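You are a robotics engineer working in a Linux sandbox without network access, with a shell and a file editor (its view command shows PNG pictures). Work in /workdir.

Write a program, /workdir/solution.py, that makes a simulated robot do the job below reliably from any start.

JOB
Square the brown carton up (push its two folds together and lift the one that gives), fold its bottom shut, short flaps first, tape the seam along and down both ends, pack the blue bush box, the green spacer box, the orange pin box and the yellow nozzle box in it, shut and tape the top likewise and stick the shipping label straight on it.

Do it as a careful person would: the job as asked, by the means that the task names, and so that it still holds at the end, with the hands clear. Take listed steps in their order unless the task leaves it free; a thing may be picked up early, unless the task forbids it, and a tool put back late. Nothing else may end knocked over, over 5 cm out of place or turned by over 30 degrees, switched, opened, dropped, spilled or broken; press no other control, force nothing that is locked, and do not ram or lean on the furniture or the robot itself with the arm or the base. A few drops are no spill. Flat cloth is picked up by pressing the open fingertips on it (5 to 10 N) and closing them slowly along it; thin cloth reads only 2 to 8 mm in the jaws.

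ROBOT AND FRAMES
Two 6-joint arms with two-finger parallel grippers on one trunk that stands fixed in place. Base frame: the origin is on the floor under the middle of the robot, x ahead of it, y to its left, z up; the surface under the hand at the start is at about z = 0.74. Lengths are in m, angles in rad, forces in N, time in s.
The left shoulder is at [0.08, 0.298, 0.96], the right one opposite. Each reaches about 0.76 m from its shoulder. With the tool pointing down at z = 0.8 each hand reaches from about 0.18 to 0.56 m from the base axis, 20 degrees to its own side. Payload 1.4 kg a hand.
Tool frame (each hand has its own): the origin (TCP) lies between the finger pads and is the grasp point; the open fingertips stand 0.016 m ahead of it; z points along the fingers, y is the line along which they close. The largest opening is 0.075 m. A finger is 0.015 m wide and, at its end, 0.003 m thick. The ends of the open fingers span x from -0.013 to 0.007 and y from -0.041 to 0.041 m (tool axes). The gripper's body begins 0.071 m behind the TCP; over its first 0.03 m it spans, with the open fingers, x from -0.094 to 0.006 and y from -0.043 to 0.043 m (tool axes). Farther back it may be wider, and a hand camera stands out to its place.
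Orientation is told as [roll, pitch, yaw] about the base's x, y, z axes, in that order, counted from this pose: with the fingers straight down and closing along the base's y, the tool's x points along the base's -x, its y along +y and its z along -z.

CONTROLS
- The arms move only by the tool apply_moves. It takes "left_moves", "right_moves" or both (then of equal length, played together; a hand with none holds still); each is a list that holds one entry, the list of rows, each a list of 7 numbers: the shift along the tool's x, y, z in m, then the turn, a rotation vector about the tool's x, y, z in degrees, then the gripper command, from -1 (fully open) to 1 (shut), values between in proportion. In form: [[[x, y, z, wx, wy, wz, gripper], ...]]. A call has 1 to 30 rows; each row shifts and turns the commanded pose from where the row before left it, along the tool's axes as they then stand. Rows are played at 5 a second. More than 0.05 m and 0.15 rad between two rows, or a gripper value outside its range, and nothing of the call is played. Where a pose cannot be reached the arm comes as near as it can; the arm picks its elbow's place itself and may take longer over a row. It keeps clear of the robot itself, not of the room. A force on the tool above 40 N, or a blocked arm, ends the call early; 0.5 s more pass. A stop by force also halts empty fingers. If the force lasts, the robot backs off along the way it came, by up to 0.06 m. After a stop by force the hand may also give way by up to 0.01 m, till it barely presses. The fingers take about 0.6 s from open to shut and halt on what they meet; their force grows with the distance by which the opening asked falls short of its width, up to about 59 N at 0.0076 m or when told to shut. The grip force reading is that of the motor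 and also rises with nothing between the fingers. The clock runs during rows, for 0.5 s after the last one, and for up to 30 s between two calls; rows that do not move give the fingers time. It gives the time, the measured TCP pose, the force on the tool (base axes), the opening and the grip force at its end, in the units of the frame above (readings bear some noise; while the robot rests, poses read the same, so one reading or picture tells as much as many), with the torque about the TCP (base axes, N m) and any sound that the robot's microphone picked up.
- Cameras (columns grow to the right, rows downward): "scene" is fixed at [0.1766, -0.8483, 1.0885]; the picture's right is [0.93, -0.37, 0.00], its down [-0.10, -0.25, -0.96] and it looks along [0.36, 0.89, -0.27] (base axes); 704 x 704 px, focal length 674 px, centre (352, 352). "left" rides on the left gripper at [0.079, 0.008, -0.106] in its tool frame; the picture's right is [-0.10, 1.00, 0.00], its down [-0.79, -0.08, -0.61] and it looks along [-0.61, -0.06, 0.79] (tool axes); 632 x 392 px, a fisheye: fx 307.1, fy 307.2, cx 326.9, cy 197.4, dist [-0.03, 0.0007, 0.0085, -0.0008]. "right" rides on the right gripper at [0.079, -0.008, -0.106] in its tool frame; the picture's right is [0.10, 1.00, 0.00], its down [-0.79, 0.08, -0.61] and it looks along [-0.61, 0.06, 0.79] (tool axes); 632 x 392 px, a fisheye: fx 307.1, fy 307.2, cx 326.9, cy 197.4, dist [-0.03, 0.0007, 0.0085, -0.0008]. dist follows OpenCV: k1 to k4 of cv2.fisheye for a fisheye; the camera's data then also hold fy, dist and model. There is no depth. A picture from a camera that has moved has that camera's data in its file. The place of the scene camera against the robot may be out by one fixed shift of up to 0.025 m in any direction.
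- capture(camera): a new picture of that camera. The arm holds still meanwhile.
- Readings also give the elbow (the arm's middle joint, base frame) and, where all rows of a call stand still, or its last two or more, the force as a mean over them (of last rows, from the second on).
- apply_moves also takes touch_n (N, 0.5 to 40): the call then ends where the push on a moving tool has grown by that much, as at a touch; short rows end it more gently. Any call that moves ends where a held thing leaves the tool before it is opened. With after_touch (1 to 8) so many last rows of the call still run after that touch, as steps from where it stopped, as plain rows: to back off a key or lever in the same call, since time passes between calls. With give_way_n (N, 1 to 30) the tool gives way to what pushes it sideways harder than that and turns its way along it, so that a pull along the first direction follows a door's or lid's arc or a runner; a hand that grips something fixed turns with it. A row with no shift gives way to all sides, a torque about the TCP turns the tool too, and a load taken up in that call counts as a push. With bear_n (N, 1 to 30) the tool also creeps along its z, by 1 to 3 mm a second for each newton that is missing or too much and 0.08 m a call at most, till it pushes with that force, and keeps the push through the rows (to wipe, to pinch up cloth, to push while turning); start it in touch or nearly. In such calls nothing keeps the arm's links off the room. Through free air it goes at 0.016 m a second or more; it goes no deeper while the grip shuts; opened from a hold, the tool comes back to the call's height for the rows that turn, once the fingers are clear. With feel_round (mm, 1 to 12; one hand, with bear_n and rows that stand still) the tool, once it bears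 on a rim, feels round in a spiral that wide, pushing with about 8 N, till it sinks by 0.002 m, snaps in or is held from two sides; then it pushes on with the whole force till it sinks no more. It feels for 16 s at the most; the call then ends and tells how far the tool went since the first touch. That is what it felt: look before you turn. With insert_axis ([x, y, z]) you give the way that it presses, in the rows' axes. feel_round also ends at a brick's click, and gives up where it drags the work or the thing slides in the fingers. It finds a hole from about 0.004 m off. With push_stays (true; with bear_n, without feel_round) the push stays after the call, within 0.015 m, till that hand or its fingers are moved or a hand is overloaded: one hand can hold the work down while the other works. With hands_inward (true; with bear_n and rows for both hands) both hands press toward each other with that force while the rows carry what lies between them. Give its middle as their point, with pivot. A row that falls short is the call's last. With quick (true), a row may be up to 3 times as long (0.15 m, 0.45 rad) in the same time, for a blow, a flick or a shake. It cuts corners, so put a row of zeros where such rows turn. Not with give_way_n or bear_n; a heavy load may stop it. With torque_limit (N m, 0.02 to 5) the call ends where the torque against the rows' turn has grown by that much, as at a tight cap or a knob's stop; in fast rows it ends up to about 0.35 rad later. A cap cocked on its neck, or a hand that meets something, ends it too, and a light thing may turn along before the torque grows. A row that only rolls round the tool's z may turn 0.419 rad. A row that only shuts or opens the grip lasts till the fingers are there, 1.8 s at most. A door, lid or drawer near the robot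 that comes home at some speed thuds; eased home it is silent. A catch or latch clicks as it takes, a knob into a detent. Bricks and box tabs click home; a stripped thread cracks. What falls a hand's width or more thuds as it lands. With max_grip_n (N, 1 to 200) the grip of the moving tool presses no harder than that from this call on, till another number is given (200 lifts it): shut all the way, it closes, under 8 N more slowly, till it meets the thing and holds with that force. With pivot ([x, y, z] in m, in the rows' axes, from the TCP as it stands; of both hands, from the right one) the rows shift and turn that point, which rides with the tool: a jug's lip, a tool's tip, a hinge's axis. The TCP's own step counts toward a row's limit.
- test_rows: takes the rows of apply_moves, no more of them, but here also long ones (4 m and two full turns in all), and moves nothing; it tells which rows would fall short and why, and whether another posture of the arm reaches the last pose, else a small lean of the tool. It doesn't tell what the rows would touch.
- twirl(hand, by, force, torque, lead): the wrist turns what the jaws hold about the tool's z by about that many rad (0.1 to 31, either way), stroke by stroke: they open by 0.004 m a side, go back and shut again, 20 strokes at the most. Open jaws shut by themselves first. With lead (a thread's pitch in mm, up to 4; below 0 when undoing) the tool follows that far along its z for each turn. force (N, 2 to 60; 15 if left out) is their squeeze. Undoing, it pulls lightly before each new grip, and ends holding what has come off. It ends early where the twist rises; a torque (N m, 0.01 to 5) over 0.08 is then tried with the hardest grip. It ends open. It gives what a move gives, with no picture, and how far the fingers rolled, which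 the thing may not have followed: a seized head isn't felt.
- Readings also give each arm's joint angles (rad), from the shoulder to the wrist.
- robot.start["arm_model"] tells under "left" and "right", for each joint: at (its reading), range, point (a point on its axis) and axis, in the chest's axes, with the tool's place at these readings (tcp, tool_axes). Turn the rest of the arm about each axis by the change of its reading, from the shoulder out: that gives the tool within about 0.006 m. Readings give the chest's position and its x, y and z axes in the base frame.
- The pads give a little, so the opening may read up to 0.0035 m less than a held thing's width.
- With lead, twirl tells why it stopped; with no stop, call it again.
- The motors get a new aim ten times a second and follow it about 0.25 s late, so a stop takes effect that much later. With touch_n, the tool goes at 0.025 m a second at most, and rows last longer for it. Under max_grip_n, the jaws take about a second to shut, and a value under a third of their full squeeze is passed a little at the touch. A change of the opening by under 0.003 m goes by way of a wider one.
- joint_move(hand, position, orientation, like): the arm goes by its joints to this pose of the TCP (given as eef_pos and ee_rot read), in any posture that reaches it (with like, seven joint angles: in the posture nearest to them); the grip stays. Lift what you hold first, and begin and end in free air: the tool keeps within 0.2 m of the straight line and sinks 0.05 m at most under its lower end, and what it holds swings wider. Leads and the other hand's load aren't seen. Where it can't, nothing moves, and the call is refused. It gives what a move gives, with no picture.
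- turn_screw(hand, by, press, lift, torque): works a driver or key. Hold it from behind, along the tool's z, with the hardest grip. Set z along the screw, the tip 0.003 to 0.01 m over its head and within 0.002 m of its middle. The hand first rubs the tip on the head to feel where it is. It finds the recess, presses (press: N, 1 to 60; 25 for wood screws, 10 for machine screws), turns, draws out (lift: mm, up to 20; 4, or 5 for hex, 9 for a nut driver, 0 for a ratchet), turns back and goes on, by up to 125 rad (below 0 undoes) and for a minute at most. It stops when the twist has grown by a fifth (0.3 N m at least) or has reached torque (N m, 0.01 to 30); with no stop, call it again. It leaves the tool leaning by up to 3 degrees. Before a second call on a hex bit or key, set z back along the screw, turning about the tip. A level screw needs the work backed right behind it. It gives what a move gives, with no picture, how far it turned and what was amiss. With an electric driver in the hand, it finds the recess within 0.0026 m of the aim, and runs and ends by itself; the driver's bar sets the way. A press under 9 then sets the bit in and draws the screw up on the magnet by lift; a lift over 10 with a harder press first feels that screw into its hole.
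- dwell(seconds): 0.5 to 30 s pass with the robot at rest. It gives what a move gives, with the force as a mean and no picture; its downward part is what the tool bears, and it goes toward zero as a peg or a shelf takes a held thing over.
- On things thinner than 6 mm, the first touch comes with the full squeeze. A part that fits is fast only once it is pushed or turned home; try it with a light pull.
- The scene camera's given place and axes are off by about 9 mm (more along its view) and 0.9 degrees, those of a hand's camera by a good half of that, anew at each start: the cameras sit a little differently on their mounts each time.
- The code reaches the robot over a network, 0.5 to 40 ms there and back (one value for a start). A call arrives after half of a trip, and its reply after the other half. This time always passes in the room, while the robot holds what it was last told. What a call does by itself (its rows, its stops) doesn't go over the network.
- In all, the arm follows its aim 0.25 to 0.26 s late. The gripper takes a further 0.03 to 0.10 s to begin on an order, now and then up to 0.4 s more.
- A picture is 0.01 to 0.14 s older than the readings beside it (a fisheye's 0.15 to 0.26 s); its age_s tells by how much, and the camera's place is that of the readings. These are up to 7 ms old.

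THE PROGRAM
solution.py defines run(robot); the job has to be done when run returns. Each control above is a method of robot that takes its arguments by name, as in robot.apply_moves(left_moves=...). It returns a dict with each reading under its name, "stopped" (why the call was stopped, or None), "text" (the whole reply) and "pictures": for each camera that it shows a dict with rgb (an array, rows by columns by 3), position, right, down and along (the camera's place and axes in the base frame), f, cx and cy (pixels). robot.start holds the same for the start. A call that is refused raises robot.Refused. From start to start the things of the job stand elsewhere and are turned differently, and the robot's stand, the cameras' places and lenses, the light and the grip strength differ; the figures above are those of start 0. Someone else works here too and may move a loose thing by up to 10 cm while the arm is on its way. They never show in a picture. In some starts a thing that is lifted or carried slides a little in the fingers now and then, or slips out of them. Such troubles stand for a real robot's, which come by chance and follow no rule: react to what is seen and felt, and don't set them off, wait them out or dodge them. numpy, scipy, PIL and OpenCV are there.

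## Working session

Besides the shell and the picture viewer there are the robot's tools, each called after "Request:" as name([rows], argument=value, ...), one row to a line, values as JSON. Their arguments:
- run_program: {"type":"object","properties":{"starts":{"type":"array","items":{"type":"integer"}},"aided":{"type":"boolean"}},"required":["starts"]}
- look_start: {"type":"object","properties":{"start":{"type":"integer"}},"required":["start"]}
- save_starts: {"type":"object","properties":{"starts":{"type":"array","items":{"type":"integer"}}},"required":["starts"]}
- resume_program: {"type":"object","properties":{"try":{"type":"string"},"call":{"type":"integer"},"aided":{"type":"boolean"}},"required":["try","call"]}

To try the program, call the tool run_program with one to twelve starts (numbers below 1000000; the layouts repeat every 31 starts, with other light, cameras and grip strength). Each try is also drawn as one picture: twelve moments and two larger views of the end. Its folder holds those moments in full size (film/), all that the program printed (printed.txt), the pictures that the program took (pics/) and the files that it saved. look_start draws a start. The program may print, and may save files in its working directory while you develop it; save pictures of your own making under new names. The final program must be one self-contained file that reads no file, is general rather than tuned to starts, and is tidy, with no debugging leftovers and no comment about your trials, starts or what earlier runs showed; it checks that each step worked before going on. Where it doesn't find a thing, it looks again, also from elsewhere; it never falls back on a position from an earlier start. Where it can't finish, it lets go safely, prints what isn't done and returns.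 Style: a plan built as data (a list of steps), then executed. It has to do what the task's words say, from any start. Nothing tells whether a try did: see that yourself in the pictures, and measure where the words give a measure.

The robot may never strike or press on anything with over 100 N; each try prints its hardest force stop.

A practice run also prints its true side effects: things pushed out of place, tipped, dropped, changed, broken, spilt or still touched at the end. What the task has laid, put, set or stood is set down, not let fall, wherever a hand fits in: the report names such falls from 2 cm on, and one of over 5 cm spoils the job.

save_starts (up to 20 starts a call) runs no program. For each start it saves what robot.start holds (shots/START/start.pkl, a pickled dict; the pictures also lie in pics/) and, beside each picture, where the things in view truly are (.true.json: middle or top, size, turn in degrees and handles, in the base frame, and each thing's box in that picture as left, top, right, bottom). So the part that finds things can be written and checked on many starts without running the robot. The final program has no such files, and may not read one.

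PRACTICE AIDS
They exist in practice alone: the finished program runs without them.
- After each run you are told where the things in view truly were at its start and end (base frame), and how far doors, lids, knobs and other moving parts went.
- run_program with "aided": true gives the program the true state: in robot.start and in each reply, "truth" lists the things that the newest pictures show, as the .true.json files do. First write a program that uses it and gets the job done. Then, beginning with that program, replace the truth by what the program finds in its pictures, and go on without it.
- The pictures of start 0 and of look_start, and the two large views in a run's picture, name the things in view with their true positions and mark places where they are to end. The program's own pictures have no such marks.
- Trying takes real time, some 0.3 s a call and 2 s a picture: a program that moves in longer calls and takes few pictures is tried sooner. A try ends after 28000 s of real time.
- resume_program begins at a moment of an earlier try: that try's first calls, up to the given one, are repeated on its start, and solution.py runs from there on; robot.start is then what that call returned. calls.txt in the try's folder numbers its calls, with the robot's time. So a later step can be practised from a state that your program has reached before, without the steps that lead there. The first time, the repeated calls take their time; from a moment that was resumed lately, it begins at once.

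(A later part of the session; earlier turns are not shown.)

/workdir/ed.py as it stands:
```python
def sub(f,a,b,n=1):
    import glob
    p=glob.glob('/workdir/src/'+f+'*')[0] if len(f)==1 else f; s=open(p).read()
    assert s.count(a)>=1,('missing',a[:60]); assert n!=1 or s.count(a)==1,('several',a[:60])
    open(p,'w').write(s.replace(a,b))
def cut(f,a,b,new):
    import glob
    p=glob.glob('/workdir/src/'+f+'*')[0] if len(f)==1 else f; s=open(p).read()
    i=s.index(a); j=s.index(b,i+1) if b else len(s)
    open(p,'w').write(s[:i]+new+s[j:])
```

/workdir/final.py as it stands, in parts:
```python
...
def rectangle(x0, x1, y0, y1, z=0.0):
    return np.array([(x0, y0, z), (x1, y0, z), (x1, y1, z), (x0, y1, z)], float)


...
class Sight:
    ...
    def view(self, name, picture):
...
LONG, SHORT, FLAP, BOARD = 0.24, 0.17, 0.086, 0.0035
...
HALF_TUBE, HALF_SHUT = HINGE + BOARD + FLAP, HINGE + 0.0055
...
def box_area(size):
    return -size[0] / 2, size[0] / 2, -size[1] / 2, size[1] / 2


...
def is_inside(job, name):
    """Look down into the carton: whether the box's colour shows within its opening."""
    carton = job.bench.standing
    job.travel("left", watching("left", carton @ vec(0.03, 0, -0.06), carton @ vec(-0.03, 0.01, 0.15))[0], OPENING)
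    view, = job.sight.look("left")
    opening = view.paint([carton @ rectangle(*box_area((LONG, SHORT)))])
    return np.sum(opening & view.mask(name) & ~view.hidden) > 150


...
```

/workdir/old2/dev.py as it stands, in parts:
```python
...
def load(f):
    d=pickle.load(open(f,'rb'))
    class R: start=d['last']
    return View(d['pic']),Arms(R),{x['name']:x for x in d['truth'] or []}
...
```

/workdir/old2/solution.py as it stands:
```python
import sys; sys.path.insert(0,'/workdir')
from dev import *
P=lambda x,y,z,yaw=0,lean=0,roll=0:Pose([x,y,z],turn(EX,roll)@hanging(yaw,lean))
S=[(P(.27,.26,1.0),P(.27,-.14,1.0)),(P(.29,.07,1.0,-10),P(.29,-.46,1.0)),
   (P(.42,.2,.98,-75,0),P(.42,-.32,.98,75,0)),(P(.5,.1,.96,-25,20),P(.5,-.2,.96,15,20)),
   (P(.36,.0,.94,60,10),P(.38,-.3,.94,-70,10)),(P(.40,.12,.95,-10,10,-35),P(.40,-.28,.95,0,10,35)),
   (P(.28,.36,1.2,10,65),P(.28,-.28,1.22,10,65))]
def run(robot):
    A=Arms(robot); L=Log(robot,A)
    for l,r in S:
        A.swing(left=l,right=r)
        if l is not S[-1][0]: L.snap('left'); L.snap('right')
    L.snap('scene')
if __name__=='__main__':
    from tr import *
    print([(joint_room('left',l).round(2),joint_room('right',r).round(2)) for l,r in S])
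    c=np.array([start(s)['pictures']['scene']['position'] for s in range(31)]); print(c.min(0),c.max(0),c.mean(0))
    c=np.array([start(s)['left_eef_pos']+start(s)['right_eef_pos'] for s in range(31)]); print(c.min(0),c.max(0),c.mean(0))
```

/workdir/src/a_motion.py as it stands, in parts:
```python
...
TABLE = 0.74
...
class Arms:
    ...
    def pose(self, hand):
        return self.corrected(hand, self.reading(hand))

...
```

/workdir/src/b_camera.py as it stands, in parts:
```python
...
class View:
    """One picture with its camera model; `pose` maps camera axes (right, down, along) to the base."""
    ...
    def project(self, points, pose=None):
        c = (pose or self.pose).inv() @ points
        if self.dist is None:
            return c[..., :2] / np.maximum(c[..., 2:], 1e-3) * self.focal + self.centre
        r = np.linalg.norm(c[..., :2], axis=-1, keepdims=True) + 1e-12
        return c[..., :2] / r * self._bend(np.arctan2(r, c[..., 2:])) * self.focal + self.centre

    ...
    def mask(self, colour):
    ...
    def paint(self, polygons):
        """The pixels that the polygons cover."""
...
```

```bash
cd /workdir && cat src/b_camera.py src/c_fit.py
```

```text
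# Sector of hue (degrees) and range of saturation, both after white balance.
COLOURS = {"card": (23, 45, 0.17, 1), "tape": (24, 40, 0.56, 1), "orange": (12, 27, 0.45, 1),
           "yellow": (42, 62, 0.4, 1), "green": (115, 160, 0.3, 1), "blue": (208, 236, 0.33, 1),
           "red": (-14, 9, 0.4, 1)}


def white_of(rgb):
    """The colour of the brightest neutral surfaces."""
    pixels = rgb.reshape(-1, 3)[::3].astype(float)
    low, high = pixels.min(1), pixels.max(1)
    neutral = (high < 250) & (low > 0.75 * high)
    return np.median(pixels[neutral & (low >= np.percentile(low[neutral], 90))], axis=0)


class View:
    """One picture with its camera model; `pose` maps camera axes (right, down, along) to the base."""

    def __init__(self, picture, white=None):
        self.rgb = np.asarray(picture["rgb"])
        axes = np.column_stack([picture["right"], picture["down"], picture["along"]])
        self.pose = Pose(picture["position"], Rotation.from_matrix(axes).as_matrix())
        self.focal = vec(picture["f"], picture.get("fy", picture["f"]))
        self.centre = vec(picture["cx"], picture["cy"]) - 0.5
        self.dist = picture.get("dist")
        self.white = white_of(self.rgb) if white is None else white
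        self.image = cv2.GaussianBlur((self.rgb / self.white).astype(np.float32), (0, 0), 0.7)
        self.hue, self.saturation, self.value = cv2.split(cv2.cvtColor(self.image, cv2.COLOR_RGB2HSV))
        self.hidden = ~self.inside(np.indices(self.hue.shape)[::-1].transpose(1, 2, 0))

    def _bend(self, theta):
        return theta * (1 + sum(k * theta ** (2 * i + 2) for i, k in enumerate(self.dist)))

    def project(self, points, pose=None):
        c = (pose or self.pose).inv() @ points
        if self.dist is None:
            return c[..., :2] / np.maximum(c[..., 2:], 1e-3) * self.focal + self.centre
        r = np.linalg.norm(c[..., :2], axis=-1, keepdims=True) + 1e-12
        return c[..., :2] / r * self._bend(np.arctan2(r, c[..., 2:])) * self.focal + self.centre

    def inside(self, pixels, margin=2):
        h, w = self.rgb.shape[:2]
        ok = np.all((pixels >= margin) & (pixels <= vec(w - 1 - margin, h - 1 - margin)), -1)
        if self.dist is not None:
            ok &= np.linalg.norm(pixels - self.centre, axis=-1) < 1.03 * self.focal[0]
        return ok

    def mask(self, colour):
        if colour == "white":
            return (self.saturation < 0.17) & (self.value > 0.42)
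        if colour == "dark":
            return (self.saturation < 0.35) & (self.value < 0.42)
        first, last, least, most = COLOURS[colour]
        return (((self.hue - first) % 360 < last - first) & (self.saturation > least)
                & (self.saturation <= most) & (self.saturation * self.value > 0.045))

    def solid(self, colour):
        """The colour's mask with print, slits and specks closed."""
        return cv2.morphologyEx(self.mask(colour).astype(np.uint8), cv2.MORPH_CLOSE, np.ones((3, 3), np.uint8))

    def hide(self, balls):
        """Mark what the balls cover, and dark pixels next to it, as not to be seen."""
        cover = np.zeros(self.hue.shape, np.uint8)
        angles = np.linspace(0, 2 * np.pi, 12, endpoint=False)[:, None]
        for *centre, radius in balls:
            ray = vec(*centre) - self.pose.p
            if np.linalg.norm(ray) > 1.3 * radius and unit(ray) @ self.pose.R[:, 2] > 0.25:
                a = unit(np.cross(ray, self.pose.R[:, 0]))
                rim = centre + radius * (np.cos(angles) * a + np.sin(angles) * np.cross(unit(ray), a))
                cv2.fillPoly(cover, [np.round(self.project(rim)).astype(np.int32)], 1)
        near = cv2.dilate(cover, np.ones((41, 41), np.uint8)) > 0
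        self.hidden |= (cover > 0) | (near & self.mask("dark") & ~self.mask("card"))

    def paint(self, polygons):
        """The pixels that the polygons cover."""
        cover = np.zeros(self.hue.shape, np.uint8)
        for corners in polygons:
            rim = np.linspace(corners, np.roll(corners, -1, 0), 6, endpoint=False, axis=1).reshape(-1, 3)
            cv2.fillPoly(cover, [np.round(np.clip(self.project(rim), -3000, 3000) * 8).astype(np.int32)], 1, shift=3)
        return cover > 0


def sample(image, pixels, outside=0.0):
    grid = np.asarray(pixels, np.float32)
    flat = grid if grid.ndim == 3 else grid[None]
    found = cv2.remap(np.asarray(image, np.float32), flat, None, cv2.INTER_LINEAR, borderValue=outside)
    return found if grid.ndim == 3 else found[0]


def outline_matches(view, corners, faces, mask, hidden, reach):
    """Pair points on a shape's outline with the mask's edge, looking `reach` pixels to either side.

    Returns each point as a mix of the corners, its outward normal, the pixel found, and how many were sought."""
    cover = view.paint(corners[list(face)] for face in faces)
    pixels = view.project(corners)
    mixes, ends = [], np.eye(len(corners))
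    for a, b in {tuple(sorted(edge)) for face in faces for edge in zip(face, np.roll(face, 1))}:
        count = int(np.clip(np.linalg.norm(pixels[a] - pixels[b]) / 6, 1, 30))
        share = ((np.arange(count) + 0.7) / (count + 0.4))[:, None]
        mixes.append([ends[a] + t * (ends[b] - ends[a]) for t in (share, share + 0.01)])
    mix, further = np.concatenate(mixes, axis=1)
    at = view.project(mix @ corners)
    normal = (view.project(further @ corners) - at)[:, ::-1] * vec(1, -1)
    normal /= np.linalg.norm(normal, axis=1, keepdims=True) + 1e-12
    side = sample(cover, at - 2.5 * normal) - sample(cover, at + 2.5 * normal)
    keep = (np.abs(side) > 0.8) & (sample(hidden, at, 1) == 0)
    mix, at, normal = mix[keep], at[keep], (normal * np.sign(side)[:, None])[keep]
    if not keep.any():
        return mix, normal, at, 0
    steps = np.arange(-reach - 5, reach + 6)
    lines = at[:, None] + steps[None, :, None] * normal[:, None]
    leaving = ndimage.correlate1d(sample(mask, lines), vec(1, 1, 1, 0, -1, -1, -1) / 3, axis=1, mode="nearest")
    blocked = ndimage.maximum_filter1d(sample(hidden, lines, 1), 7, axis=1) > 0
    slope = np.linalg.norm(np.gradient(sample(view.image, lines), axis=1), axis=2)
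    good = (leaving > 0.5) & ~blocked & (np.abs(steps) <= reach)
    nearest = np.argmax(np.where(good, 2 + leaving - 0.7 * np.abs(steps) / reach, 0), axis=1)
    weight = (slope * (np.abs(steps - steps[nearest][:, None]) <= 2)) ** 4 + 1e-20
    found = at + normal * ((weight @ steps) / weight.sum(1))[:, None]
    ok = good.any(1)
    return mix[ok], normal[ok], found[ok], len(ok)


BLOCK_FACES = [(0, 1, 2, 3), (4, 5, 6, 7), (0, 1, 5, 4), (1, 2, 6, 5), (2, 3, 7, 6), (3, 0, 4, 7)]


def rectangle(x0, x1, y0, y1, z=0.0):
    return np.array([(x0, y0, z), (x1, y0, z), (x1, y1, z), (x0, y1, z)], float)


def block(x0, x1, y0, y1, z0, z1):
    return np.vstack([rectangle(x0, x1, y0, y1, z) for z in (z0, z1)])


def placed(x, y, yaw, z=TABLE):
    return Pose((x, y, z), turn(EZ, yaw))


def nudged(pose, change):
    return Pose(pose.p + change[:3], Rotation.from_rotvec(change[3:]).as_matrix() @ pose.R)


class Shape:
    """Something whose corners follow from a few numbers, the first three mostly x, y and yaw.

    `parts` pairs a colour with the faces whose joint outline it fills; `spread` is how far each
    number may lie off its guess; `carrier` is the hand in whose tool axes the corners are given."""

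    def __init__(self, build, parts, values, spread, carrier=None):
        self.build, self.parts, self.carrier = build, parts, carrier
        self.values, self.spread = vec(*values), vec(*spread)
        self.sought = self.agreeing = 0
        self.doubt = self.spread

    @property
    def place(self):
        return placed(*self.values[:3])

    @property
    def agreement(self):
        return self.agreeing / (self.sought + 5)


class Sight:
    """Takes pictures, fits shapes to them and learns the errors of joints and camera mounts."""

    SLOTS = {"left": slice(0, 12), "right": slice(12, 24), "scene": slice(24, 30)}
    ARM_ERRORS = np.r_[[0.06] * 6, [0.005] * 3, [0.006] * 3]
    SCENE_ERRORS = np.r_[[0.02] * 3, [0.016] * 3]
    ARM_PLAY = vec(0.004, 0.003, 0.003, 0.007, 0.008, 0.01)
    SCENE_PLAY = np.r_[[0.001] * 3, [0.001] * 3]

    def __init__(self, arms):
        self.arms = arms
        self.errors = np.zeros(30)
        self.white = {name: white_of(np.asarray(p["rgb"])) for name, p in arms.robot.start["pictures"].items()}

    def look(self, *cameras):
        return [self.view(name, self.arms.robot.capture(camera=name)["pictures"][name]) for name in cameras]

    def view(self, name, picture):
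        view = View(picture, self.white[name])
        view.name, view.play, view.mount = name, np.zeros(6), view.pose
        view.angles = {h: arm_posture(h, self.arms.reading(h))[0] for h in HANDS}
        if name in HANDS:
            view.mount = self.arms.reading(name).inv() @ view.pose
        view.beyond, view.widths = view.hidden, {h: round(self.arms.width(h), 3) for h in HANDS}
        self.hide_arms(view)
        return view

    def hide_arms(self, view):
        self.aim(view)
        view.hidden = view.beyond.copy()
        for h in HANDS:
            view.hide(arm_balls(h, view.tools[h], view.widths[h]))

    def aim(self, view):
        """Put the camera where the errors say; returns how it shifts and turns with each of them."""
        errors = self.errors[self.SLOTS[view.name]]
        angles = {h: view.angles[h] + self.errors[self.SLOTS[h]][:6] + view.play * (h == view.name) for h in HANDS}
        view.tools = {h: arm_pose(h, angles[h]) for h in HANDS}
        if view.name not in HANDS:
            view.pose = nudged(view.mount, errors + view.play)
            return np.eye(6)
        tool, joints = view.tools[view.name], twists(view.name, angles[view.name])
        view.pose = tool @ nudged(view.mount, errors[6:])
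        joints[:, :3] += np.cross(joints[:, 3:], view.pose.p - tool.p)
        return np.vstack([joints, np.kron(np.eye(2), tool.R.T)])

    def error_prior(self):
        """Inverse covariance of the errors; the joints' offsets nearly cancel at the fingertips."""
        prior = np.diag(np.r_[self.ARM_ERRORS, self.ARM_ERRORS, self.SCENE_ERRORS] ** -2)
        for h in HANDS:
            shifts = twists(h, arm_posture(h, Pose((0.34, 0.3 * SIDE[h], 0.87), DOWN))[0])[:, :3] / 0.0025
            first = self.SLOTS[h].start
            prior[first:first + 6, first:first + 6] += shifts @ shifts.T
        return prior

    def fit(self, views, shapes, reaches=(12, 6, 3), learn=False):
        """Move the shapes (and, to learn, the cameras) till their outlines lie on those in the views."""
        ends = 30 + np.cumsum([0] + [len(s.values) for s in shapes] + [6] * len(views))
        slots = {id(item): np.arange(a, b) for item, a, b in zip([*shapes, *views], ends, ends[1:])}
        plays = [self.ARM_PLAY if v.name in HANDS else self.SCENE_PLAY for v in views]
        prior = np.diag(np.concatenate([np.full(30, 1e-6)] + [s.spread for s in shapes] + plays) ** -2)
        guess = np.concatenate([self.errors] + [s.values for s in shapes] + [np.zeros(6 * len(views))])
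        if learn:
            prior[:30, :30], guess[:30] = self.error_prior(), 0
        now = np.concatenate([self.errors] + [s.values for s in shapes] + [v.play for v in views])
        for reach in reaches:
            matches = [(view, shape, *found) for view in views for shape in shapes
                       for found in self.matches(view, shape, reach)]
            for _ in range(3):
                normal, slope = prior.copy(), prior @ (now - guess)
                motions = {id(v): self.aim(v) for v in views}
                built = {id(s): np.array([s.build(s.values + step) for step in
                                          1e-4 * np.eye(len(s.values) + 1, len(s.values), -1)]) for s in shapes}
                for shape in shapes:
                    shape.sought = shape.agreeing = 0
                for view, shape, mix, outward, found, sought in matches:
                    points = mix @ built[id(shape)]
                    points = view.tools[shape.carrier] @ points if shape.carrier else points
                    probed = np.sum((view.project(points[0] + 1e-5 * np.eye(4, 3, -1)[:, None]) - found) * outward, -1)
                    miss, pull = probed[0], (probed[1:] - probed[0]).T / 1e-5
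                    by_error = -np.c_[pull, np.cross(points[0] - view.pose.p, pull)] @ motions[id(view)].T
                    by_error[:, :6] *= shape.carrier != view.name
                    by_value = np.sum((points[1:] - points[0]) * pull, -1).T / 1e-4
                    rows = np.c_[by_error, by_value, by_error[:, :6]]
                    index = np.r_[np.arange(30)[self.SLOTS[view.name]], slots[id(shape)], slots[id(view)]]
                    weight = 0.5 / (max(0.8, reach / 4) ** 2 + miss ** 2)
                    normal[np.ix_(index, index)] += rows.T @ (rows * weight[:, None])
                    slope[index] += rows.T @ (weight * miss)
                    shape.sought += sought
                    shape.agreeing += np.sum(np.abs(miss) < 2)
                now = now - np.linalg.solve(normal, slope)
                self.errors = now[:30]
                for shape in shapes:
                    shape.values = now[slots[id(shape)]]
                for view in views:
                    view.play = now[slots[id(view)]]
        doubt = np.sqrt(np.diag(np.linalg.inv(normal)))
        for shape in shapes:
            shape.doubt = doubt[slots[id(shape)]]
        for view in views:
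            self.aim(view)
        self.arms.offsets = {h: self.errors[self.SLOTS[h]][:6] for h in HANDS}

    def heed(self, views):
        """Till the next fit, also allow for the play that the arms had in these views."""
        for view in views:
            if view.name in HANDS:
                self.arms.offsets[view.name] = self.errors[self.SLOTS[view.name]][:6] + view.play

    def matches(self, view, shape, reach):
        if shape.carrier in HANDS and not len(shape.values) and shape.carrier != view.name:
            return []
        self.aim(view)
        corners = shape.build(shape.values)
        corners = view.tools[shape.carrier] @ corners if shape.carrier else corners
        hidden = view.hidden if len(shape.values) else view.beyond
        return [outline_matches(view, corners, faces, view.solid(colour), hidden, reach)
                for colour, faces in shape.parts]


CELL = 0.003


def level_grid(region, z):
    x0, x1, y0, y1 = region
    x, y = np.meshgrid(np.arange(x0, x1, CELL), np.arange(y0, y1, CELL))
    return np.dstack([x, y, np.full_like(x, z)])


def evidence(views, colour, points):
    """From -1 to 1: how far the views agree that the points show the colour."""
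    votes, seen = 0.0, 0.3
    for view in views:
        pixels = view.project(points)
        votes = votes + sample((2.0 * view.mask(colour) - 1) * ~view.hidden, pixels)
        seen = seen + sample(~view.hidden, pixels)
    return votes / seen


def search(views, layers, region, yaws):
    """The x, y and yaw at which a pattern fits best, and its score from -1 to 1.

    Each layer gives a colour, a height, a weight and a rectangle, less a second one if there is one."""
    half = int(1.42 * max(np.abs(layer[3]).max() for layer in layers) / CELL) + 1
    patch = level_grid((-half * CELL, (half + 0.5) * CELL) * 2, 0)
    maps = [evidence(views, colour, level_grid(region, TABLE + z)) for colour, z, *_ in layers]
    best = (-1.0, None)
    for yaw in yaws:
        x, y, _ = (patch @ turn(EZ, yaw)).transpose(2, 0, 1)
        score = 0
        for seen, (_, _, weight, *areas) in zip(maps, layers):
            kernel = np.logical_xor.reduce([(x > x0) & (x < x1) & (y > y0) & (y < y1) for x0, x1, y0, y1 in areas])
            score = score + weight * cv2.filter2D(seen, -1, kernel / kernel.sum(), borderType=cv2.BORDER_CONSTANT)
        row, column = np.unravel_index(np.argmax(score), score.shape)
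        best = max(best, (score.max() / sum(abs(layer[2]) for layer in layers),
                          (region[0] + column * CELL, region[2] + row * CELL, yaw)))
    return best[::-1]
```

```bash
cd /workdir && cat h.py; cat > e.py <<'EOF'
from ed import *
sub('l','''    """Look down into the carton: whether the box's colour shows within its opening."""''','''    """Look down into the carton: whether the box's colour, far stronger than the card's, shows within its opening."""''')
sub('l','''    opening = view.paint([carton @ rectangle(*box_area((LONG, SHORT)))])
    return np.sum(opening & view.mask(name) & ~view.hidden) > 150
''','''    opening, strength = view.paint([carton @ rectangle(*box_area((LONG, SHORT)))]), view.saturation * view.value
    card = np.median(np.append(strength[opening & view.mask("card")], 0.1))
    return np.sum(opening & view.mask(name) & ~view.hidden & (strength > 1.8 * card)) > 80
''')
EOF
python3 e.py; python3 ins.py; for d in runs/106_*; do echo $d; grep -A16 'stick_label:[0-9]* scene' $d/log.txt | grep 'fit white' | head -12 | sort -t a -k2 | awk '{print}' | sort -k8 | tail -1; done
```

```text
import sys; sys.path.insert(0,'/workdir')
from dev import *
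def run(robot): harness(robot)
blue True 44 [1771 1769  660  657] [2081.5 2081.5  990.5  990.5] [2319 2319 1474 1471]
green True 44 [738 735 252 245] [1166.5 1134.   504.   495.5] [1514 1494  789  789]
green False 47 [0 0 0 0] [0. 0. 0. 0.] [0 0 0 0]
orange True 43 [2015 1965 1655 1655] [2628. 2254. 1881. 1881.] [3648 3332 2116 2116]
orange False 91 [0 0 0 0] [21.  0.  0.  0.] [589 154   0   0]
yellow True 42 [1300 1118 1180 1151] [1789.  1713.5 1662.  1652.5] [2326 2310 2171 2170]
yellow False 134 [0 0 0 0] [46.5  0.   0.   0. ] [194  32   0   0]
[[np.int64(2057), np.int64(2045), np.int64(959), np.int64(958)], [np.int64(1185), np.int64(1156), np.int64(367), np.int64(340)], [np.int64(181), np.int64(0), np.int64(0), np.int64(0)], [np.int64(47), np.int64(0), np.int64(0), np.int64(0)]]
runs/106_start174
   fit white [1 -4] [0.418, -0.003, 2.833, 40.0] a0.75 n64
runs/106_start175
   fit white [0 3] [-1.548, -0.007, 1.965, 39.025] a0.76 n69
runs/106_start177
   fit white [-2 3] [0.412, -0.001, 2.243, 39.801] a0.82 n71
runs/106_start178
   fit white [-1 5] [-0.632, -0.006, 5.606, 39.402] a0.59 n69
runs/106_start180
   fit white [1 5] [0.097, -0.005, 3.152, 39.291] a0.73 n69
runs/106_start181
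   fit white [-4 3] [-1.102, -0.002, 2.32, 38.784] a0.73 n58
runs/106_start182
   fit white [2 4] [-0.12, -0.006, 1.78, 40.193] a0.82 n61
runs/106_start183
   fit white [-2 -4] [-1.106, -0.005, 2.001, 39.321] a0.66 n66
runs/106_start184
   fit white [10 -2] [0.569, -0.001, 14.273, 41.918] a0.52 n56
runs/106_start185
   fit white [-2 -3] [0.253, -0.004, 1.547, 41.012] a0.81 n65
runs/106_start187
   fit white [-3 10] [1.634, -0.001, 3.841, 38.84] a0.74 n67
runs/106_start204
   fit white [4 -1] [-0.951, -0.003, 1.595, 40.866] a0.87 n72
```

```bash
cd /workdir && cat > t1.py <<'EOF'
import sys,json; sys.path.insert(0,'/workdir')
from dev import *
def V(f):
    p=json.load(open(f+'.json')); p['rgb']=cv2.imread(f+'.png')[...,::-1]; return View(p)
P='runs/107_start1009/pics/'
ims=[]
for n in ('639_right','654_right'):
    v=V(P+n); print(v.pose.p)
    x,y=np.meshgrid(np.arange(.2,.6,.0006),np.arange(.2,-.2,-.0006)); G=np.dstack([x,y,np.full_like(x,TABLE+2*HALF_SHUT)])
    ims.append(cv2.remap(np.ascontiguousarray(v.rgb[...,::-1]),v.project(G).astype(np.float32),None,cv2.INTER_CUBIC))
a=cv2.resize(cv2.imread(P+'640_scene.png')[200:380,250:430],ims[0].shape[1::-1],interpolation=cv2.INTER_CUBIC)
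b=cv2.resize(cv2.imread(P+'636_left.png')[80:260,250:430],ims[0].shape[1::-1],interpolation=cv2.INTER_CUBIC)
cv2.imwrite('m.png',np.vstack([np.hstack(ims),np.hstack([a,b])]))
EOF
python3 t1.py
```

```text
[ 0.42  -0.437  1.017]
[ 0.418 -0.435  1.016]
```

View /workdir/m.png

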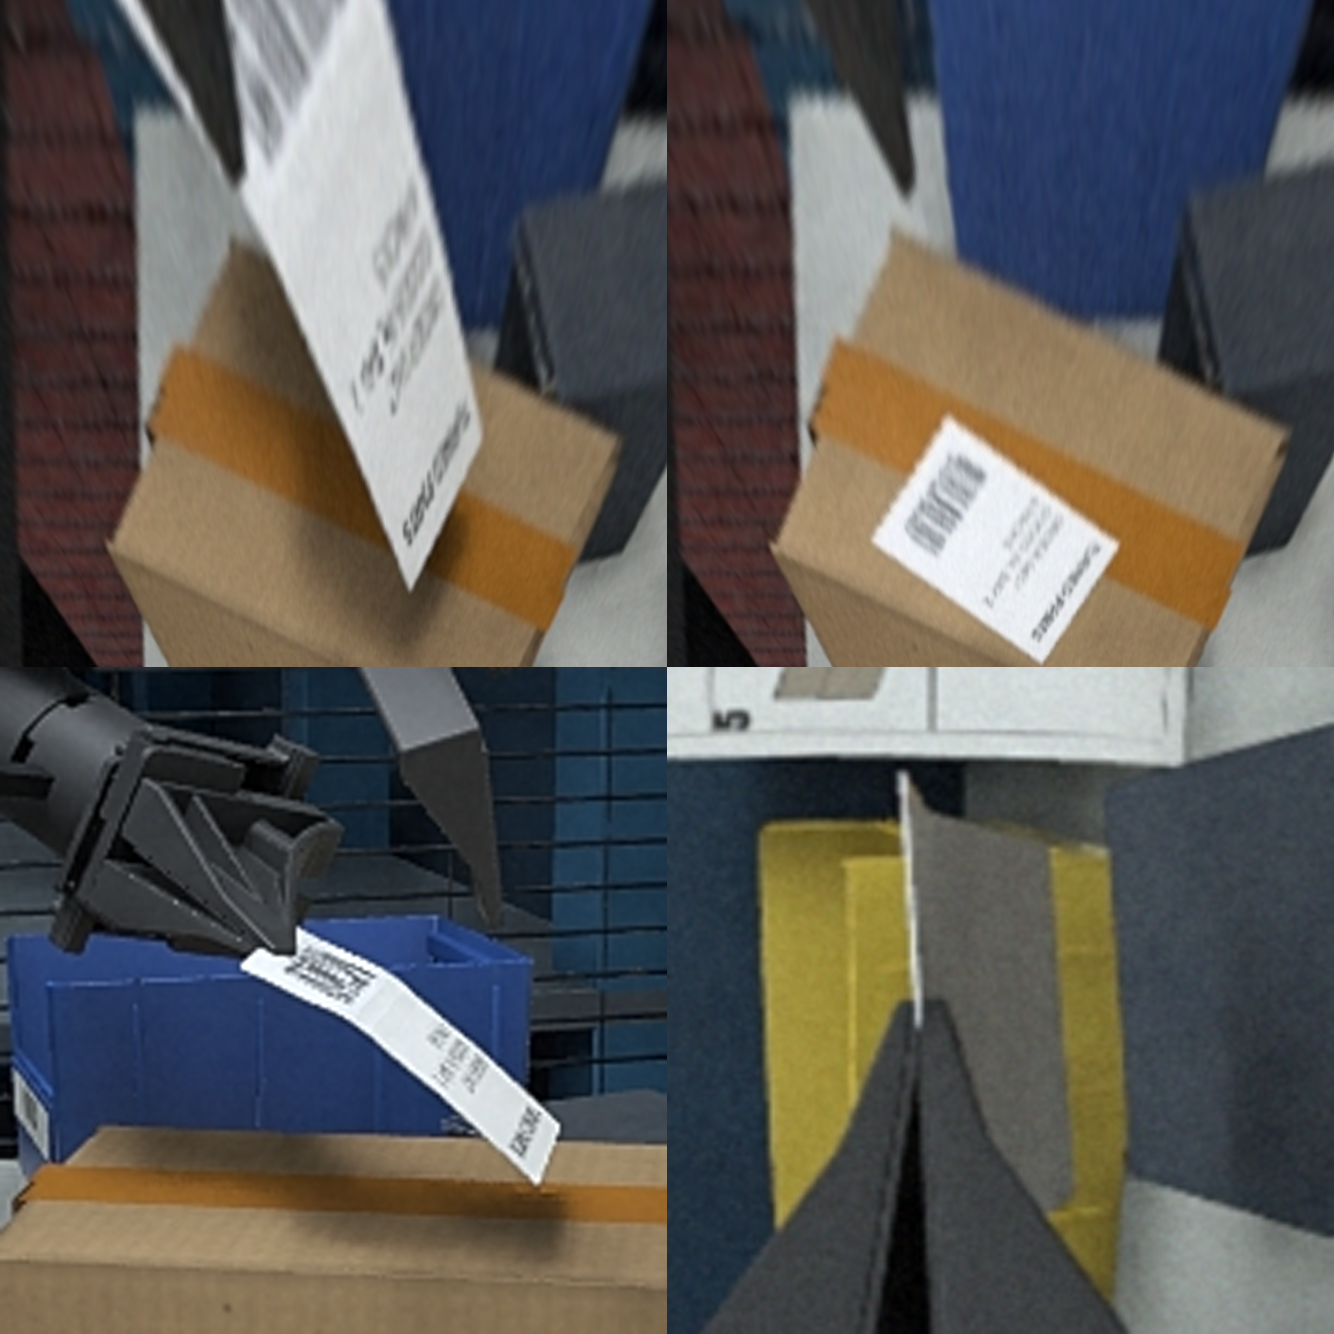

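```bash
cd /workdir && cp h.py solution.py
```

```text
(no output)
```

Request:
run_program(starts=[1009,1006,1002,1040], aided=true)

```text
start 1009: the program ran to its end; ended at 1003 s after 643 calls; force stops 0; side effects: none; picture: runs/108_start1009/film.png
truly, at the start (base frame, m): brown carton middle [0.448, -0.19, 0.742], turned -62.0 degrees; blue bush box middle [0.32, 0.007, 0.759], turned -47.0 degrees; brown carton inside top [0.409, -0.211, 0.828], turned -62.0 degrees; green spacer box middle [0.341, 0.112, 0.757], turned -100.0 degrees; orange pin box middle [0.432, 0.05, 0.755], turned -172.0 degrees; yellow nozzle box middle [0.633, -0.106, 0.758], turned 93.0 degrees; shipping label middle [0.55, 0.047, 0.815], turned -77.0 degrees; brown carton left bottom flap middle [0.352, -0.202, 0.749], turned to 0.0 degrees (shut 90.0, open 0.0); brown carton front bottom flap middle [0.365, -0.235, 0.742], turned to 0.0 degrees (shut 90.0, open 0.0); brown carton left wall middle [0.431, -0.159, 0.749], turned to 2.0 degrees (shut 90.0, open 0.0); brown carton back bottom flap middle [0.446, -0.384, 0.752], turned to 0.0 degrees (shut 90.0, open 0.0); notes bin middle [0.47, 0.265, 0.802], turned -90.0 degrees; brown carton left top flap middle [0.511, -0.117, 0.749], turned to 0.0 degrees (shut 90.0, open 0.0); brown carton front top flap middle [0.531, -0.146, 0.742], turned to 0.0 degrees (shut 90.0, open 0.0); brown carton back wall middle [0.528, -0.34, 0.752], turned to 178.0 degrees (shut 90.0, open 0.0); brown carton right bottom flap middle [0.466, -0.414, 0.745], turned to -0.0 degrees (shut 90.0, open 0.0)
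truly, at the end (base frame, m): brown carton middle [0.372, -0.212, 0.792], turned 154.0 degrees; brown carton inside top [0.41, -0.134, 0.748], turned 154.0 degrees; shipping label middle [0.39, -0.164, 0.845], turned -124.0 degrees; brown carton front top flap middle [0.391, -0.173, 0.843], turned to 90.2 degrees (shut 90.0, open 0.0); brown carton left top flap middle [0.478, -0.168, 0.839], turned to 89.9 degrees (shut 90.0, open 0.0); brown carton left wall middle [0.518, -0.185, 0.792], turned to 88.5 degrees (shut 90.0, open 0.0); brown carton back top flap middle [0.425, -0.092, 0.843], turned to 90.1 degrees (shut 90.0, open 0.0); brown carton front bottom flap middle [0.391, -0.173, 0.742], turned to 90.0 degrees (shut 90.0, open 0.0); notes bin middle [0.47, 0.266, 0.802], turned -90.0 degrees; brown carton back wall middle [0.443, -0.054, 0.792], turned to 91.5 degrees (shut 90.0, open 0.0); brown carton right wall middle [0.298, -0.08, 0.792], turned to 88.5 degrees (shut 90.0, open 0.0); red tape gun middle [0.435, -0.656, 0.769], turned 3.0 degrees; carton leaflet middle [0.8, -0.206, 0.873], turned -91.0 degrees
truly, parts that move: brown carton left bottom flap turns from 90 (shut) to 0 (open) degrees: 0 at the start, 0 to 160.3 on the way, 89.7 at the end; brown carton front bottom flap turns from 90 (shut) to 0 (open) degrees: 0 at the start, -1.7 to 90.3 on the way, 90 at the end; brown carton left wall turns from 90 (shut) to 0 (open) degrees: 2 at the start, 2 to 135 on the way, 88.5 at the end; brown carton back bottom flap turns from 90 (shut) to 0 (open) degrees: 0 at the start, -0.1 to 90.3 on the way, 90 at the end; brown carton left top flap turns from 90 (shut) to 0 (open) degrees: 0 at the start, 0 to 98.4 on the way, 89.9 at the end;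 brown carton front top flap turns from 90 (shut) to 0 (open) degrees: 0 at the start, -1.3 to 90.3 on the way, 90.2 at the end; brown carton back wall turns from 90 (shut) to 0 (open) degrees: 178 at the start, 45 to 178 on the way, 91.5 at the end; brown carton right bottom flap turns from 90 (shut) to 0 (open) degrees: -0 at the start, -0 to 101.3 on the way, 89.7 at the end
0#21   NOTE #55 t115 shift_a_box:103>set_box:88 left hand out of reach, : row 1 (row 1: the arm can't take that pose from this posture; short by 0
1#56 2#86 3#105 4#116 5#212 6#300 7#340 8#351 9#372 10#391 11#409 12#430 13#527 14#604 15#615   NOTE #634 t974 run:3>stick_label:161 left hand out of reach, : row 1 (row 1: the arm can't take that pose from this posture; short by 0
FAILED 16 #643 the label does not lie straight on the carton

start 1006: the program ran to its end; ended at 943 s after 612 calls; force stops 0; side effects: none; picture: runs/108_start1006/film.png
truly, at the start (base frame, m): brown carton middle [0.426, -0.139, 0.742], turned -89.0 degrees; blue bush box middle [0.473, 0.153, 0.759], turned -14.0 degrees; brown carton inside top [0.382, -0.14, 0.828], turned -89.0 degrees; green spacer box middle [0.35, 0.15, 0.757], turned -68.0 degrees; orange pin box middle [0.386, 0.06, 0.755], turned 106.0 degrees; yellow nozzle box middle [0.675, -0.017, 0.758], turned -102.0 degrees; shipping label middle [0.635, 0.121, 0.815], turned -62.0 degrees; brown carton left bottom flap middle [0.336, -0.105, 0.749], turned to 0.0 degrees (shut 90.0, open 0.0); brown carton front bottom flap middle [0.333, -0.14, 0.742], turned to 0.0 degrees (shut 90.0, open 0.0); brown carton left wall middle [0.426, -0.104, 0.749], turned to 2.0 degrees (shut 90.0, open 0.0); brown carton back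 bottom flap middle [0.335, -0.31, 0.752], turned to 0.0 degrees (shut 90.0, open 0.0); brown carton left top flap middle [0.516, -0.102, 0.749], turned to 0.0 degrees (shut 90.0, open 0.0); brown carton back wall middle [0.429, -0.309, 0.752], turned to 178.0 degrees (shut 90.0, open 0.0); brown carton front top flap middle [0.52, -0.137, 0.742], turned to 0.0 degrees (shut 90.0, open 0.0); brown carton right bottom flap middle [0.34, -0.345, 0.745], turned to -0.0 degrees (shut 90.0, open 0.0); brown carton right wall middle [0.429, -0.344, 0.745], turned to 2.0 degrees (shut 90.0, open 0.0)
truly, at the end (base frame, m): brown carton middle [0.392, -0.198, 0.792], turned 153.0 degrees; shipping label middle [0.409, -0.158, 0.845], turned -118.0 degrees; brown carton front top flap middle [0.412, -0.16, 0.843], turned to 90.2 degrees (shut 90.0, open 0.0); brown carton right top flap middle [0.359, -0.083, 0.836], turned to 94.8 degrees (shut 90.0, open 0.0); brown carton left top flap middle [0.499, -0.156, 0.839], turned to 89.9 degrees (shut 90.0, open 0.0); brown carton back top flap middle [0.447, -0.08, 0.843], turned to 90.1 degrees (shut 90.0, open 0.0); brown carton front bottom flap middle [0.412, -0.16, 0.742], turned to 90.0 degrees (shut 90.0, open 0.0); brown carton right wall middle [0.32, -0.065, 0.792], turned to 88.5 degrees (shut 90.0, open 0.0); notes bin middle [0.52, 0.315, 0.802], turned -90.0 degrees; brown carton left wall middle [0.538, -0.174, 0.792], turned to 88.5 degrees (shut 90.0, open 0.0); red tape gun middle [0.479, -0.56, 0.769], turned 3.0 degrees; brown carton back bottom flap middle [0.447, -0.08, 0.742], turned to 90.0 degrees (shut 90.0, open 0.0); brown carton back wall middle [0.466, -0.041, 0.792], turned to 91.5 degrees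 (shut 90.0, open 0.0)
truly, parts that move: brown carton left bottom flap turns from 90 (shut) to 0 (open) degrees: 0 at the start, 0 to 160.6 on the way, 89.7 at the end; brown carton front bottom flap turns from 90 (shut) to 0 (open) degrees: 0 at the start, -1.9 to 90.3 on the way, 90 at the end; brown carton left wall turns from 90 (shut) to 0 (open) degrees: 2 at the start, 2 to 135 on the way, 88.5 at the end; brown carton back bottom flap turns from 90 (shut) to 0 (open) degrees: 0 at the start, -2.1 to 90.3 on the way, 90 at the end; brown carton left top flap turns from 90 (shut) to 0 (open) degrees: 0 at the start, 0 to 97.9 on the way, 89.9 at the end; brown carton back wall turns from 90 (shut) to 0 (open) degrees: 178 at the start, 45 to 178 on the way, 91.5 at the end; brown carton front top flap turns from 90 (shut) to 0 (open) degrees: 0 at the start, -1.4 to 90.3 on the way, 90.2 at the end; brown carton right bottom flap turns from 90 (shut) to 0 (open) degrees: -0 at the start, -0 to 99.2 on the way, 89.7 at the end
0#21 1#34 2#64 3#84 4#95 5#191 6#279 7#319 8#320 9#339 10#357 11#376 12#394 13#490 14#568 15#579 16#607 17#612 DONE 612 [409 -158 845] [6 -30 5] [76 114 0] y-0.3 t0 [0.845, 0.845] tip [-340 340 164] w74.7

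start 1002: the program ran to its end; ended at 983 s after 632 calls; force stops 0; side effects: none; picture: runs/108_start1002/film.png
truly, at the start (base frame, m): blue bush box middle [0.363, -0.038, 0.759], turned 90.0 degrees; brown carton inside top [0.355, -0.195, 0.828], turned -90.0 degrees; green spacer box middle [0.291, 0.179, 0.757], turned 19.0 degrees; orange pin box middle [0.564, -0.088, 0.755], turned -2.0 degrees; yellow nozzle box middle [0.474, 0.124, 0.758], turned -47.0 degrees; shipping label middle [0.57, 0.055, 0.815], turned -90.0 degrees; brown carton left bottom flap middle [0.31, -0.16, 0.749], turned to 0.0 degrees (shut 90.0, open 0.0); brown carton front bottom flap middle [0.306, -0.195, 0.742], turned to 0.0 degrees (shut 90.0, open 0.0); brown carton left wall middle [0.4, -0.16, 0.749], turned to 2.0 degrees (shut 90.0, open 0.0); notes bin middle [0.47, 0.265, 0.802], turned -90.0 degrees; brown carton back bottom flap middle [0.306, -0.365, 0.752], turned to 0.0 degrees (shut 90.0, open 0.0); brown carton left top flap middle [0.49, -0.16, 0.749], turned to 0.0 degrees (shut 90.0, open 0.0); brown carton back wall middle [0.4, -0.365, 0.752], turned to 178.0 degrees (shut 90.0, open 0.0); brown carton front top flap middle [0.494, -0.195, 0.742], turned to 0.0 degrees (shut 90.0, open 0.0); brown carton right bottom flap middle [0.31, -0.4, 0.745], turned to -0.0 degrees (shut 90.0, open 0.0); brown carton right wall middle [0.4, -0.4, 0.745], turned to 2.0 degrees (shut 90.0, open 0.0)
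truly, at the end (base frame, m): brown carton middle [0.364, -0.211, 0.792], turned 153.0 degrees; shipping label middle [0.383, -0.174, 0.845], turned -119.0 degrees; brown carton front top flap middle [0.383, -0.172, 0.843], turned to 90.2 degrees (shut 90.0, open 0.0); brown carton right top flap middle [0.333, -0.098, 0.834], turned to 97.0 degrees (shut 90.0, open 0.0); brown carton left top flap middle [0.474, -0.169, 0.839], turned to 89.9 degrees (shut 90.0, open 0.0); notes bin middle [0.47, 0.266, 0.802], turned -90.0 degrees; brown carton back top flap middle [0.424, -0.095, 0.843], turned to 90.1 degrees (shut 90.0, open 0.0); brown carton right wall middle [0.295, -0.078, 0.792], turned to 90.3 degrees (shut 90.0, open 0.0); brown carton left wall middle [0.512, -0.189, 0.792], turned to 90.3 degrees (shut 90.0, open 0.0); brown carton back wall middle [0.443, -0.056, 0.792], turned to 89.7 degrees (shut 90.0, open 0.0); red tape gun middle [0.422, -0.608, 0.769], turned 9.0 degrees
truly, parts that move: brown carton left bottom flap turns from 90 (shut) to 0 (open) degrees: 0 at the start, 0 to 163.8 on the way, 89.7 at the end; brown carton front bottom flap turns from 90 (shut) to 0 (open) degrees: 0 at the start, -2.1 to 90.3 on the way, 90 at the end; brown carton left wall turns from 90 (shut) to 0 (open) degrees: 2 at the start, 2 to 135 on the way, 90.3 at the end; brown carton back bottom flap turns from 90 (shut) to 0 (open) degrees: 0 at the start, -1.5 to 90.3 on the way, 90 at the end; brown carton left top flap turns from 90 (shut) to 0 (open) degrees: 0 at the start, 0 to 98.8 on the way, 89.9 at the end; brown carton back wall turns from 90 (shut) to 0 (open) degrees: 178 at the start, 45 to 178 on the way, 89.7 at the end; brown carton front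 top flap turns from 90 (shut) to 0 (open) degrees: 0 at the start, -0.6 to 90.3 on the way, 90.2 at the end; brown carton right bottom flap turns from 90 (shut) to 0 (open) degrees: -0 at the start, -0 to 101.2 on the way, 89.7 at the end
0#21 1#45 2#74 3#94 4#105 5#201 6#279 7#318 8#329 9#348 10#367 11#386 12#404 13#500 14#588 15#599 16#627 17#632 DONE 632 [383 -174 845] [-6 -40 5] [76 114 0] y-1.5 t0 [0.845, 0.845] tip [-331 360 167] w75.0

start 1040: the program ran to its end; ended at 1309 s after 851 calls; force stops 0; side effects: none; picture: runs/108_start1040/film.png
truly, at the start (base frame, m): brown carton middle [0.448, -0.19, 0.742], turned -62.0 degrees; blue bush box middle [0.32, 0.007, 0.759], turned -47.0 degrees; brown carton inside top [0.409, -0.211, 0.828], turned -62.0 degrees; green spacer box middle [0.341, 0.112, 0.757], turned -100.0 degrees; orange pin box middle [0.432, 0.05, 0.755], turned -172.0 degrees; yellow nozzle box middle [0.633, -0.106, 0.758], turned 93.0 degrees; shipping label middle [0.55, 0.047, 0.815], turned -77.0 degrees; brown carton front bottom flap middle [0.365, -0.235, 0.742], turned to 0.0 degrees (shut 90.0, open 0.0); brown carton left bottom flap middle [0.352, -0.202, 0.749], turned to 0.0 degrees (shut 90.0, open 0.0); brown carton back bottom flap middle [0.446, -0.384, 0.752], turned to 0.0 degrees (shut 90.0, open 0.0); brown carton left wall middle [0.431, -0.159, 0.749], turned to 2.0 degrees (shut 90.0, open 0.0); brown carton right bottom flap middle [0.466, -0.414, 0.745], turned to -0.0 degrees (shut 90.0, open 0.0); brown carton back wall middle [0.528, -0.34, 0.752], turned to 178.0 degrees (shut 90.0, open 0.0); brown carton right wall middle [0.545, -0.371, 0.745], turned to 2.0 degrees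 (shut 90.0, open 0.0); brown carton left top flap middle [0.511, -0.117, 0.749], turned to 0.0 degrees (shut 90.0, open 0.0); brown carton front top flap middle [0.531, -0.146, 0.742], turned to 0.0 degrees (shut 90.0, open 0.0)
truly, at the end (base frame, m): brown carton middle [0.369, -0.21, 0.792], turned 153.0 degrees; brown carton inside top [0.408, -0.133, 0.748], turned 153.0 degrees; shipping label middle [0.395, -0.168, 0.845], turned -118.0 degrees; brown carton front top flap middle [0.388, -0.172, 0.843], turned to 90.2 degrees (shut 90.0, open 0.0); brown carton right top flap middle [0.34, -0.099, 0.835], turned to 95.0 degrees (shut 90.0, open 0.0); notes bin middle [0.47, 0.266, 0.802], turned -91.0 degrees; brown carton left top flap middle [0.481, -0.169, 0.839], turned to 89.9 degrees (shut 90.0, open 0.0); brown carton back top flap middle [0.433, -0.097, 0.843], turned to 90.1 degrees (shut 90.0, open 0.0); brown carton right wall middle [0.302, -0.078, 0.792], turned to 91.9 degrees (shut 90.0, open 0.0); brown carton front bottom flap middle [0.388, -0.172, 0.742], turned to 90.0 degrees (shut 90.0, open 0.0); brown carton left wall middle [0.519, -0.19, 0.792], turned to 91.9 degrees (shut 90.0, open 0.0); brown carton back wall middle [0.453, -0.058, 0.792], turned to 88.1 degrees (shut 90.0, open 0.0); red tape gun middle [0.431, -0.655, 0.769], turned 4.0 degrees
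truly, parts that move: brown carton front bottom flap turns from 90 (shut) to 0 (open) degrees: 0 at the start, -3.7 to 90.3 on the way, 90 at the end; brown carton left bottom flap turns from 90 (shut) to 0 (open) degrees: 0 at the start, 0 to 160.9 on the way, 89.7 at the end; brown carton back bottom flap turns from 90 (shut) to 0 (open) degrees: 0 at the start, -1.3 to 90.3 on the way, 90 at the end; brown carton left wall turns from 90 (shut) to 0 (open) degrees: 2 at the start, 2 to 135 on the way, 91.9 at the end; brown carton right bottom flap turns from 90 (shut) to 0 (open) degrees: -0 at the start, -0 to 105.6 on the way, 89.7 at the end; brown carton back wall turns from 90 (shut) to 0 (open) degrees: 178 at the start, 45 to 178 on the way, 88.1 at the end; brown carton right wall turns from 90 (shut) to 0 (open) degrees: 2 at the start, 2 to 135 on the way, 91.9 at the end; brown carton left top flap turns from 90 (shut) to 0 (open) degrees: 0 at the start, 0 to 99 on the way, 89.9 at the end
0#21 1#68 2#107 3#125 4#136 5#242 6#418 7#459 8#470 9#488 10#506 11#524 12#545 13#641 14#806 15#817   NOTE #836 t1271 run:3>stick_label:161 left hand out of reach, : row 1 (row 1: the arm can't take that pose from this posture; short by 0
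16#846 17#851 DONE 851 [395 -168 845] [1 -34 5] [76 114 0] y-0.7 t0 [0.844, 0.845] tip [-335 353 166] w74.8
```

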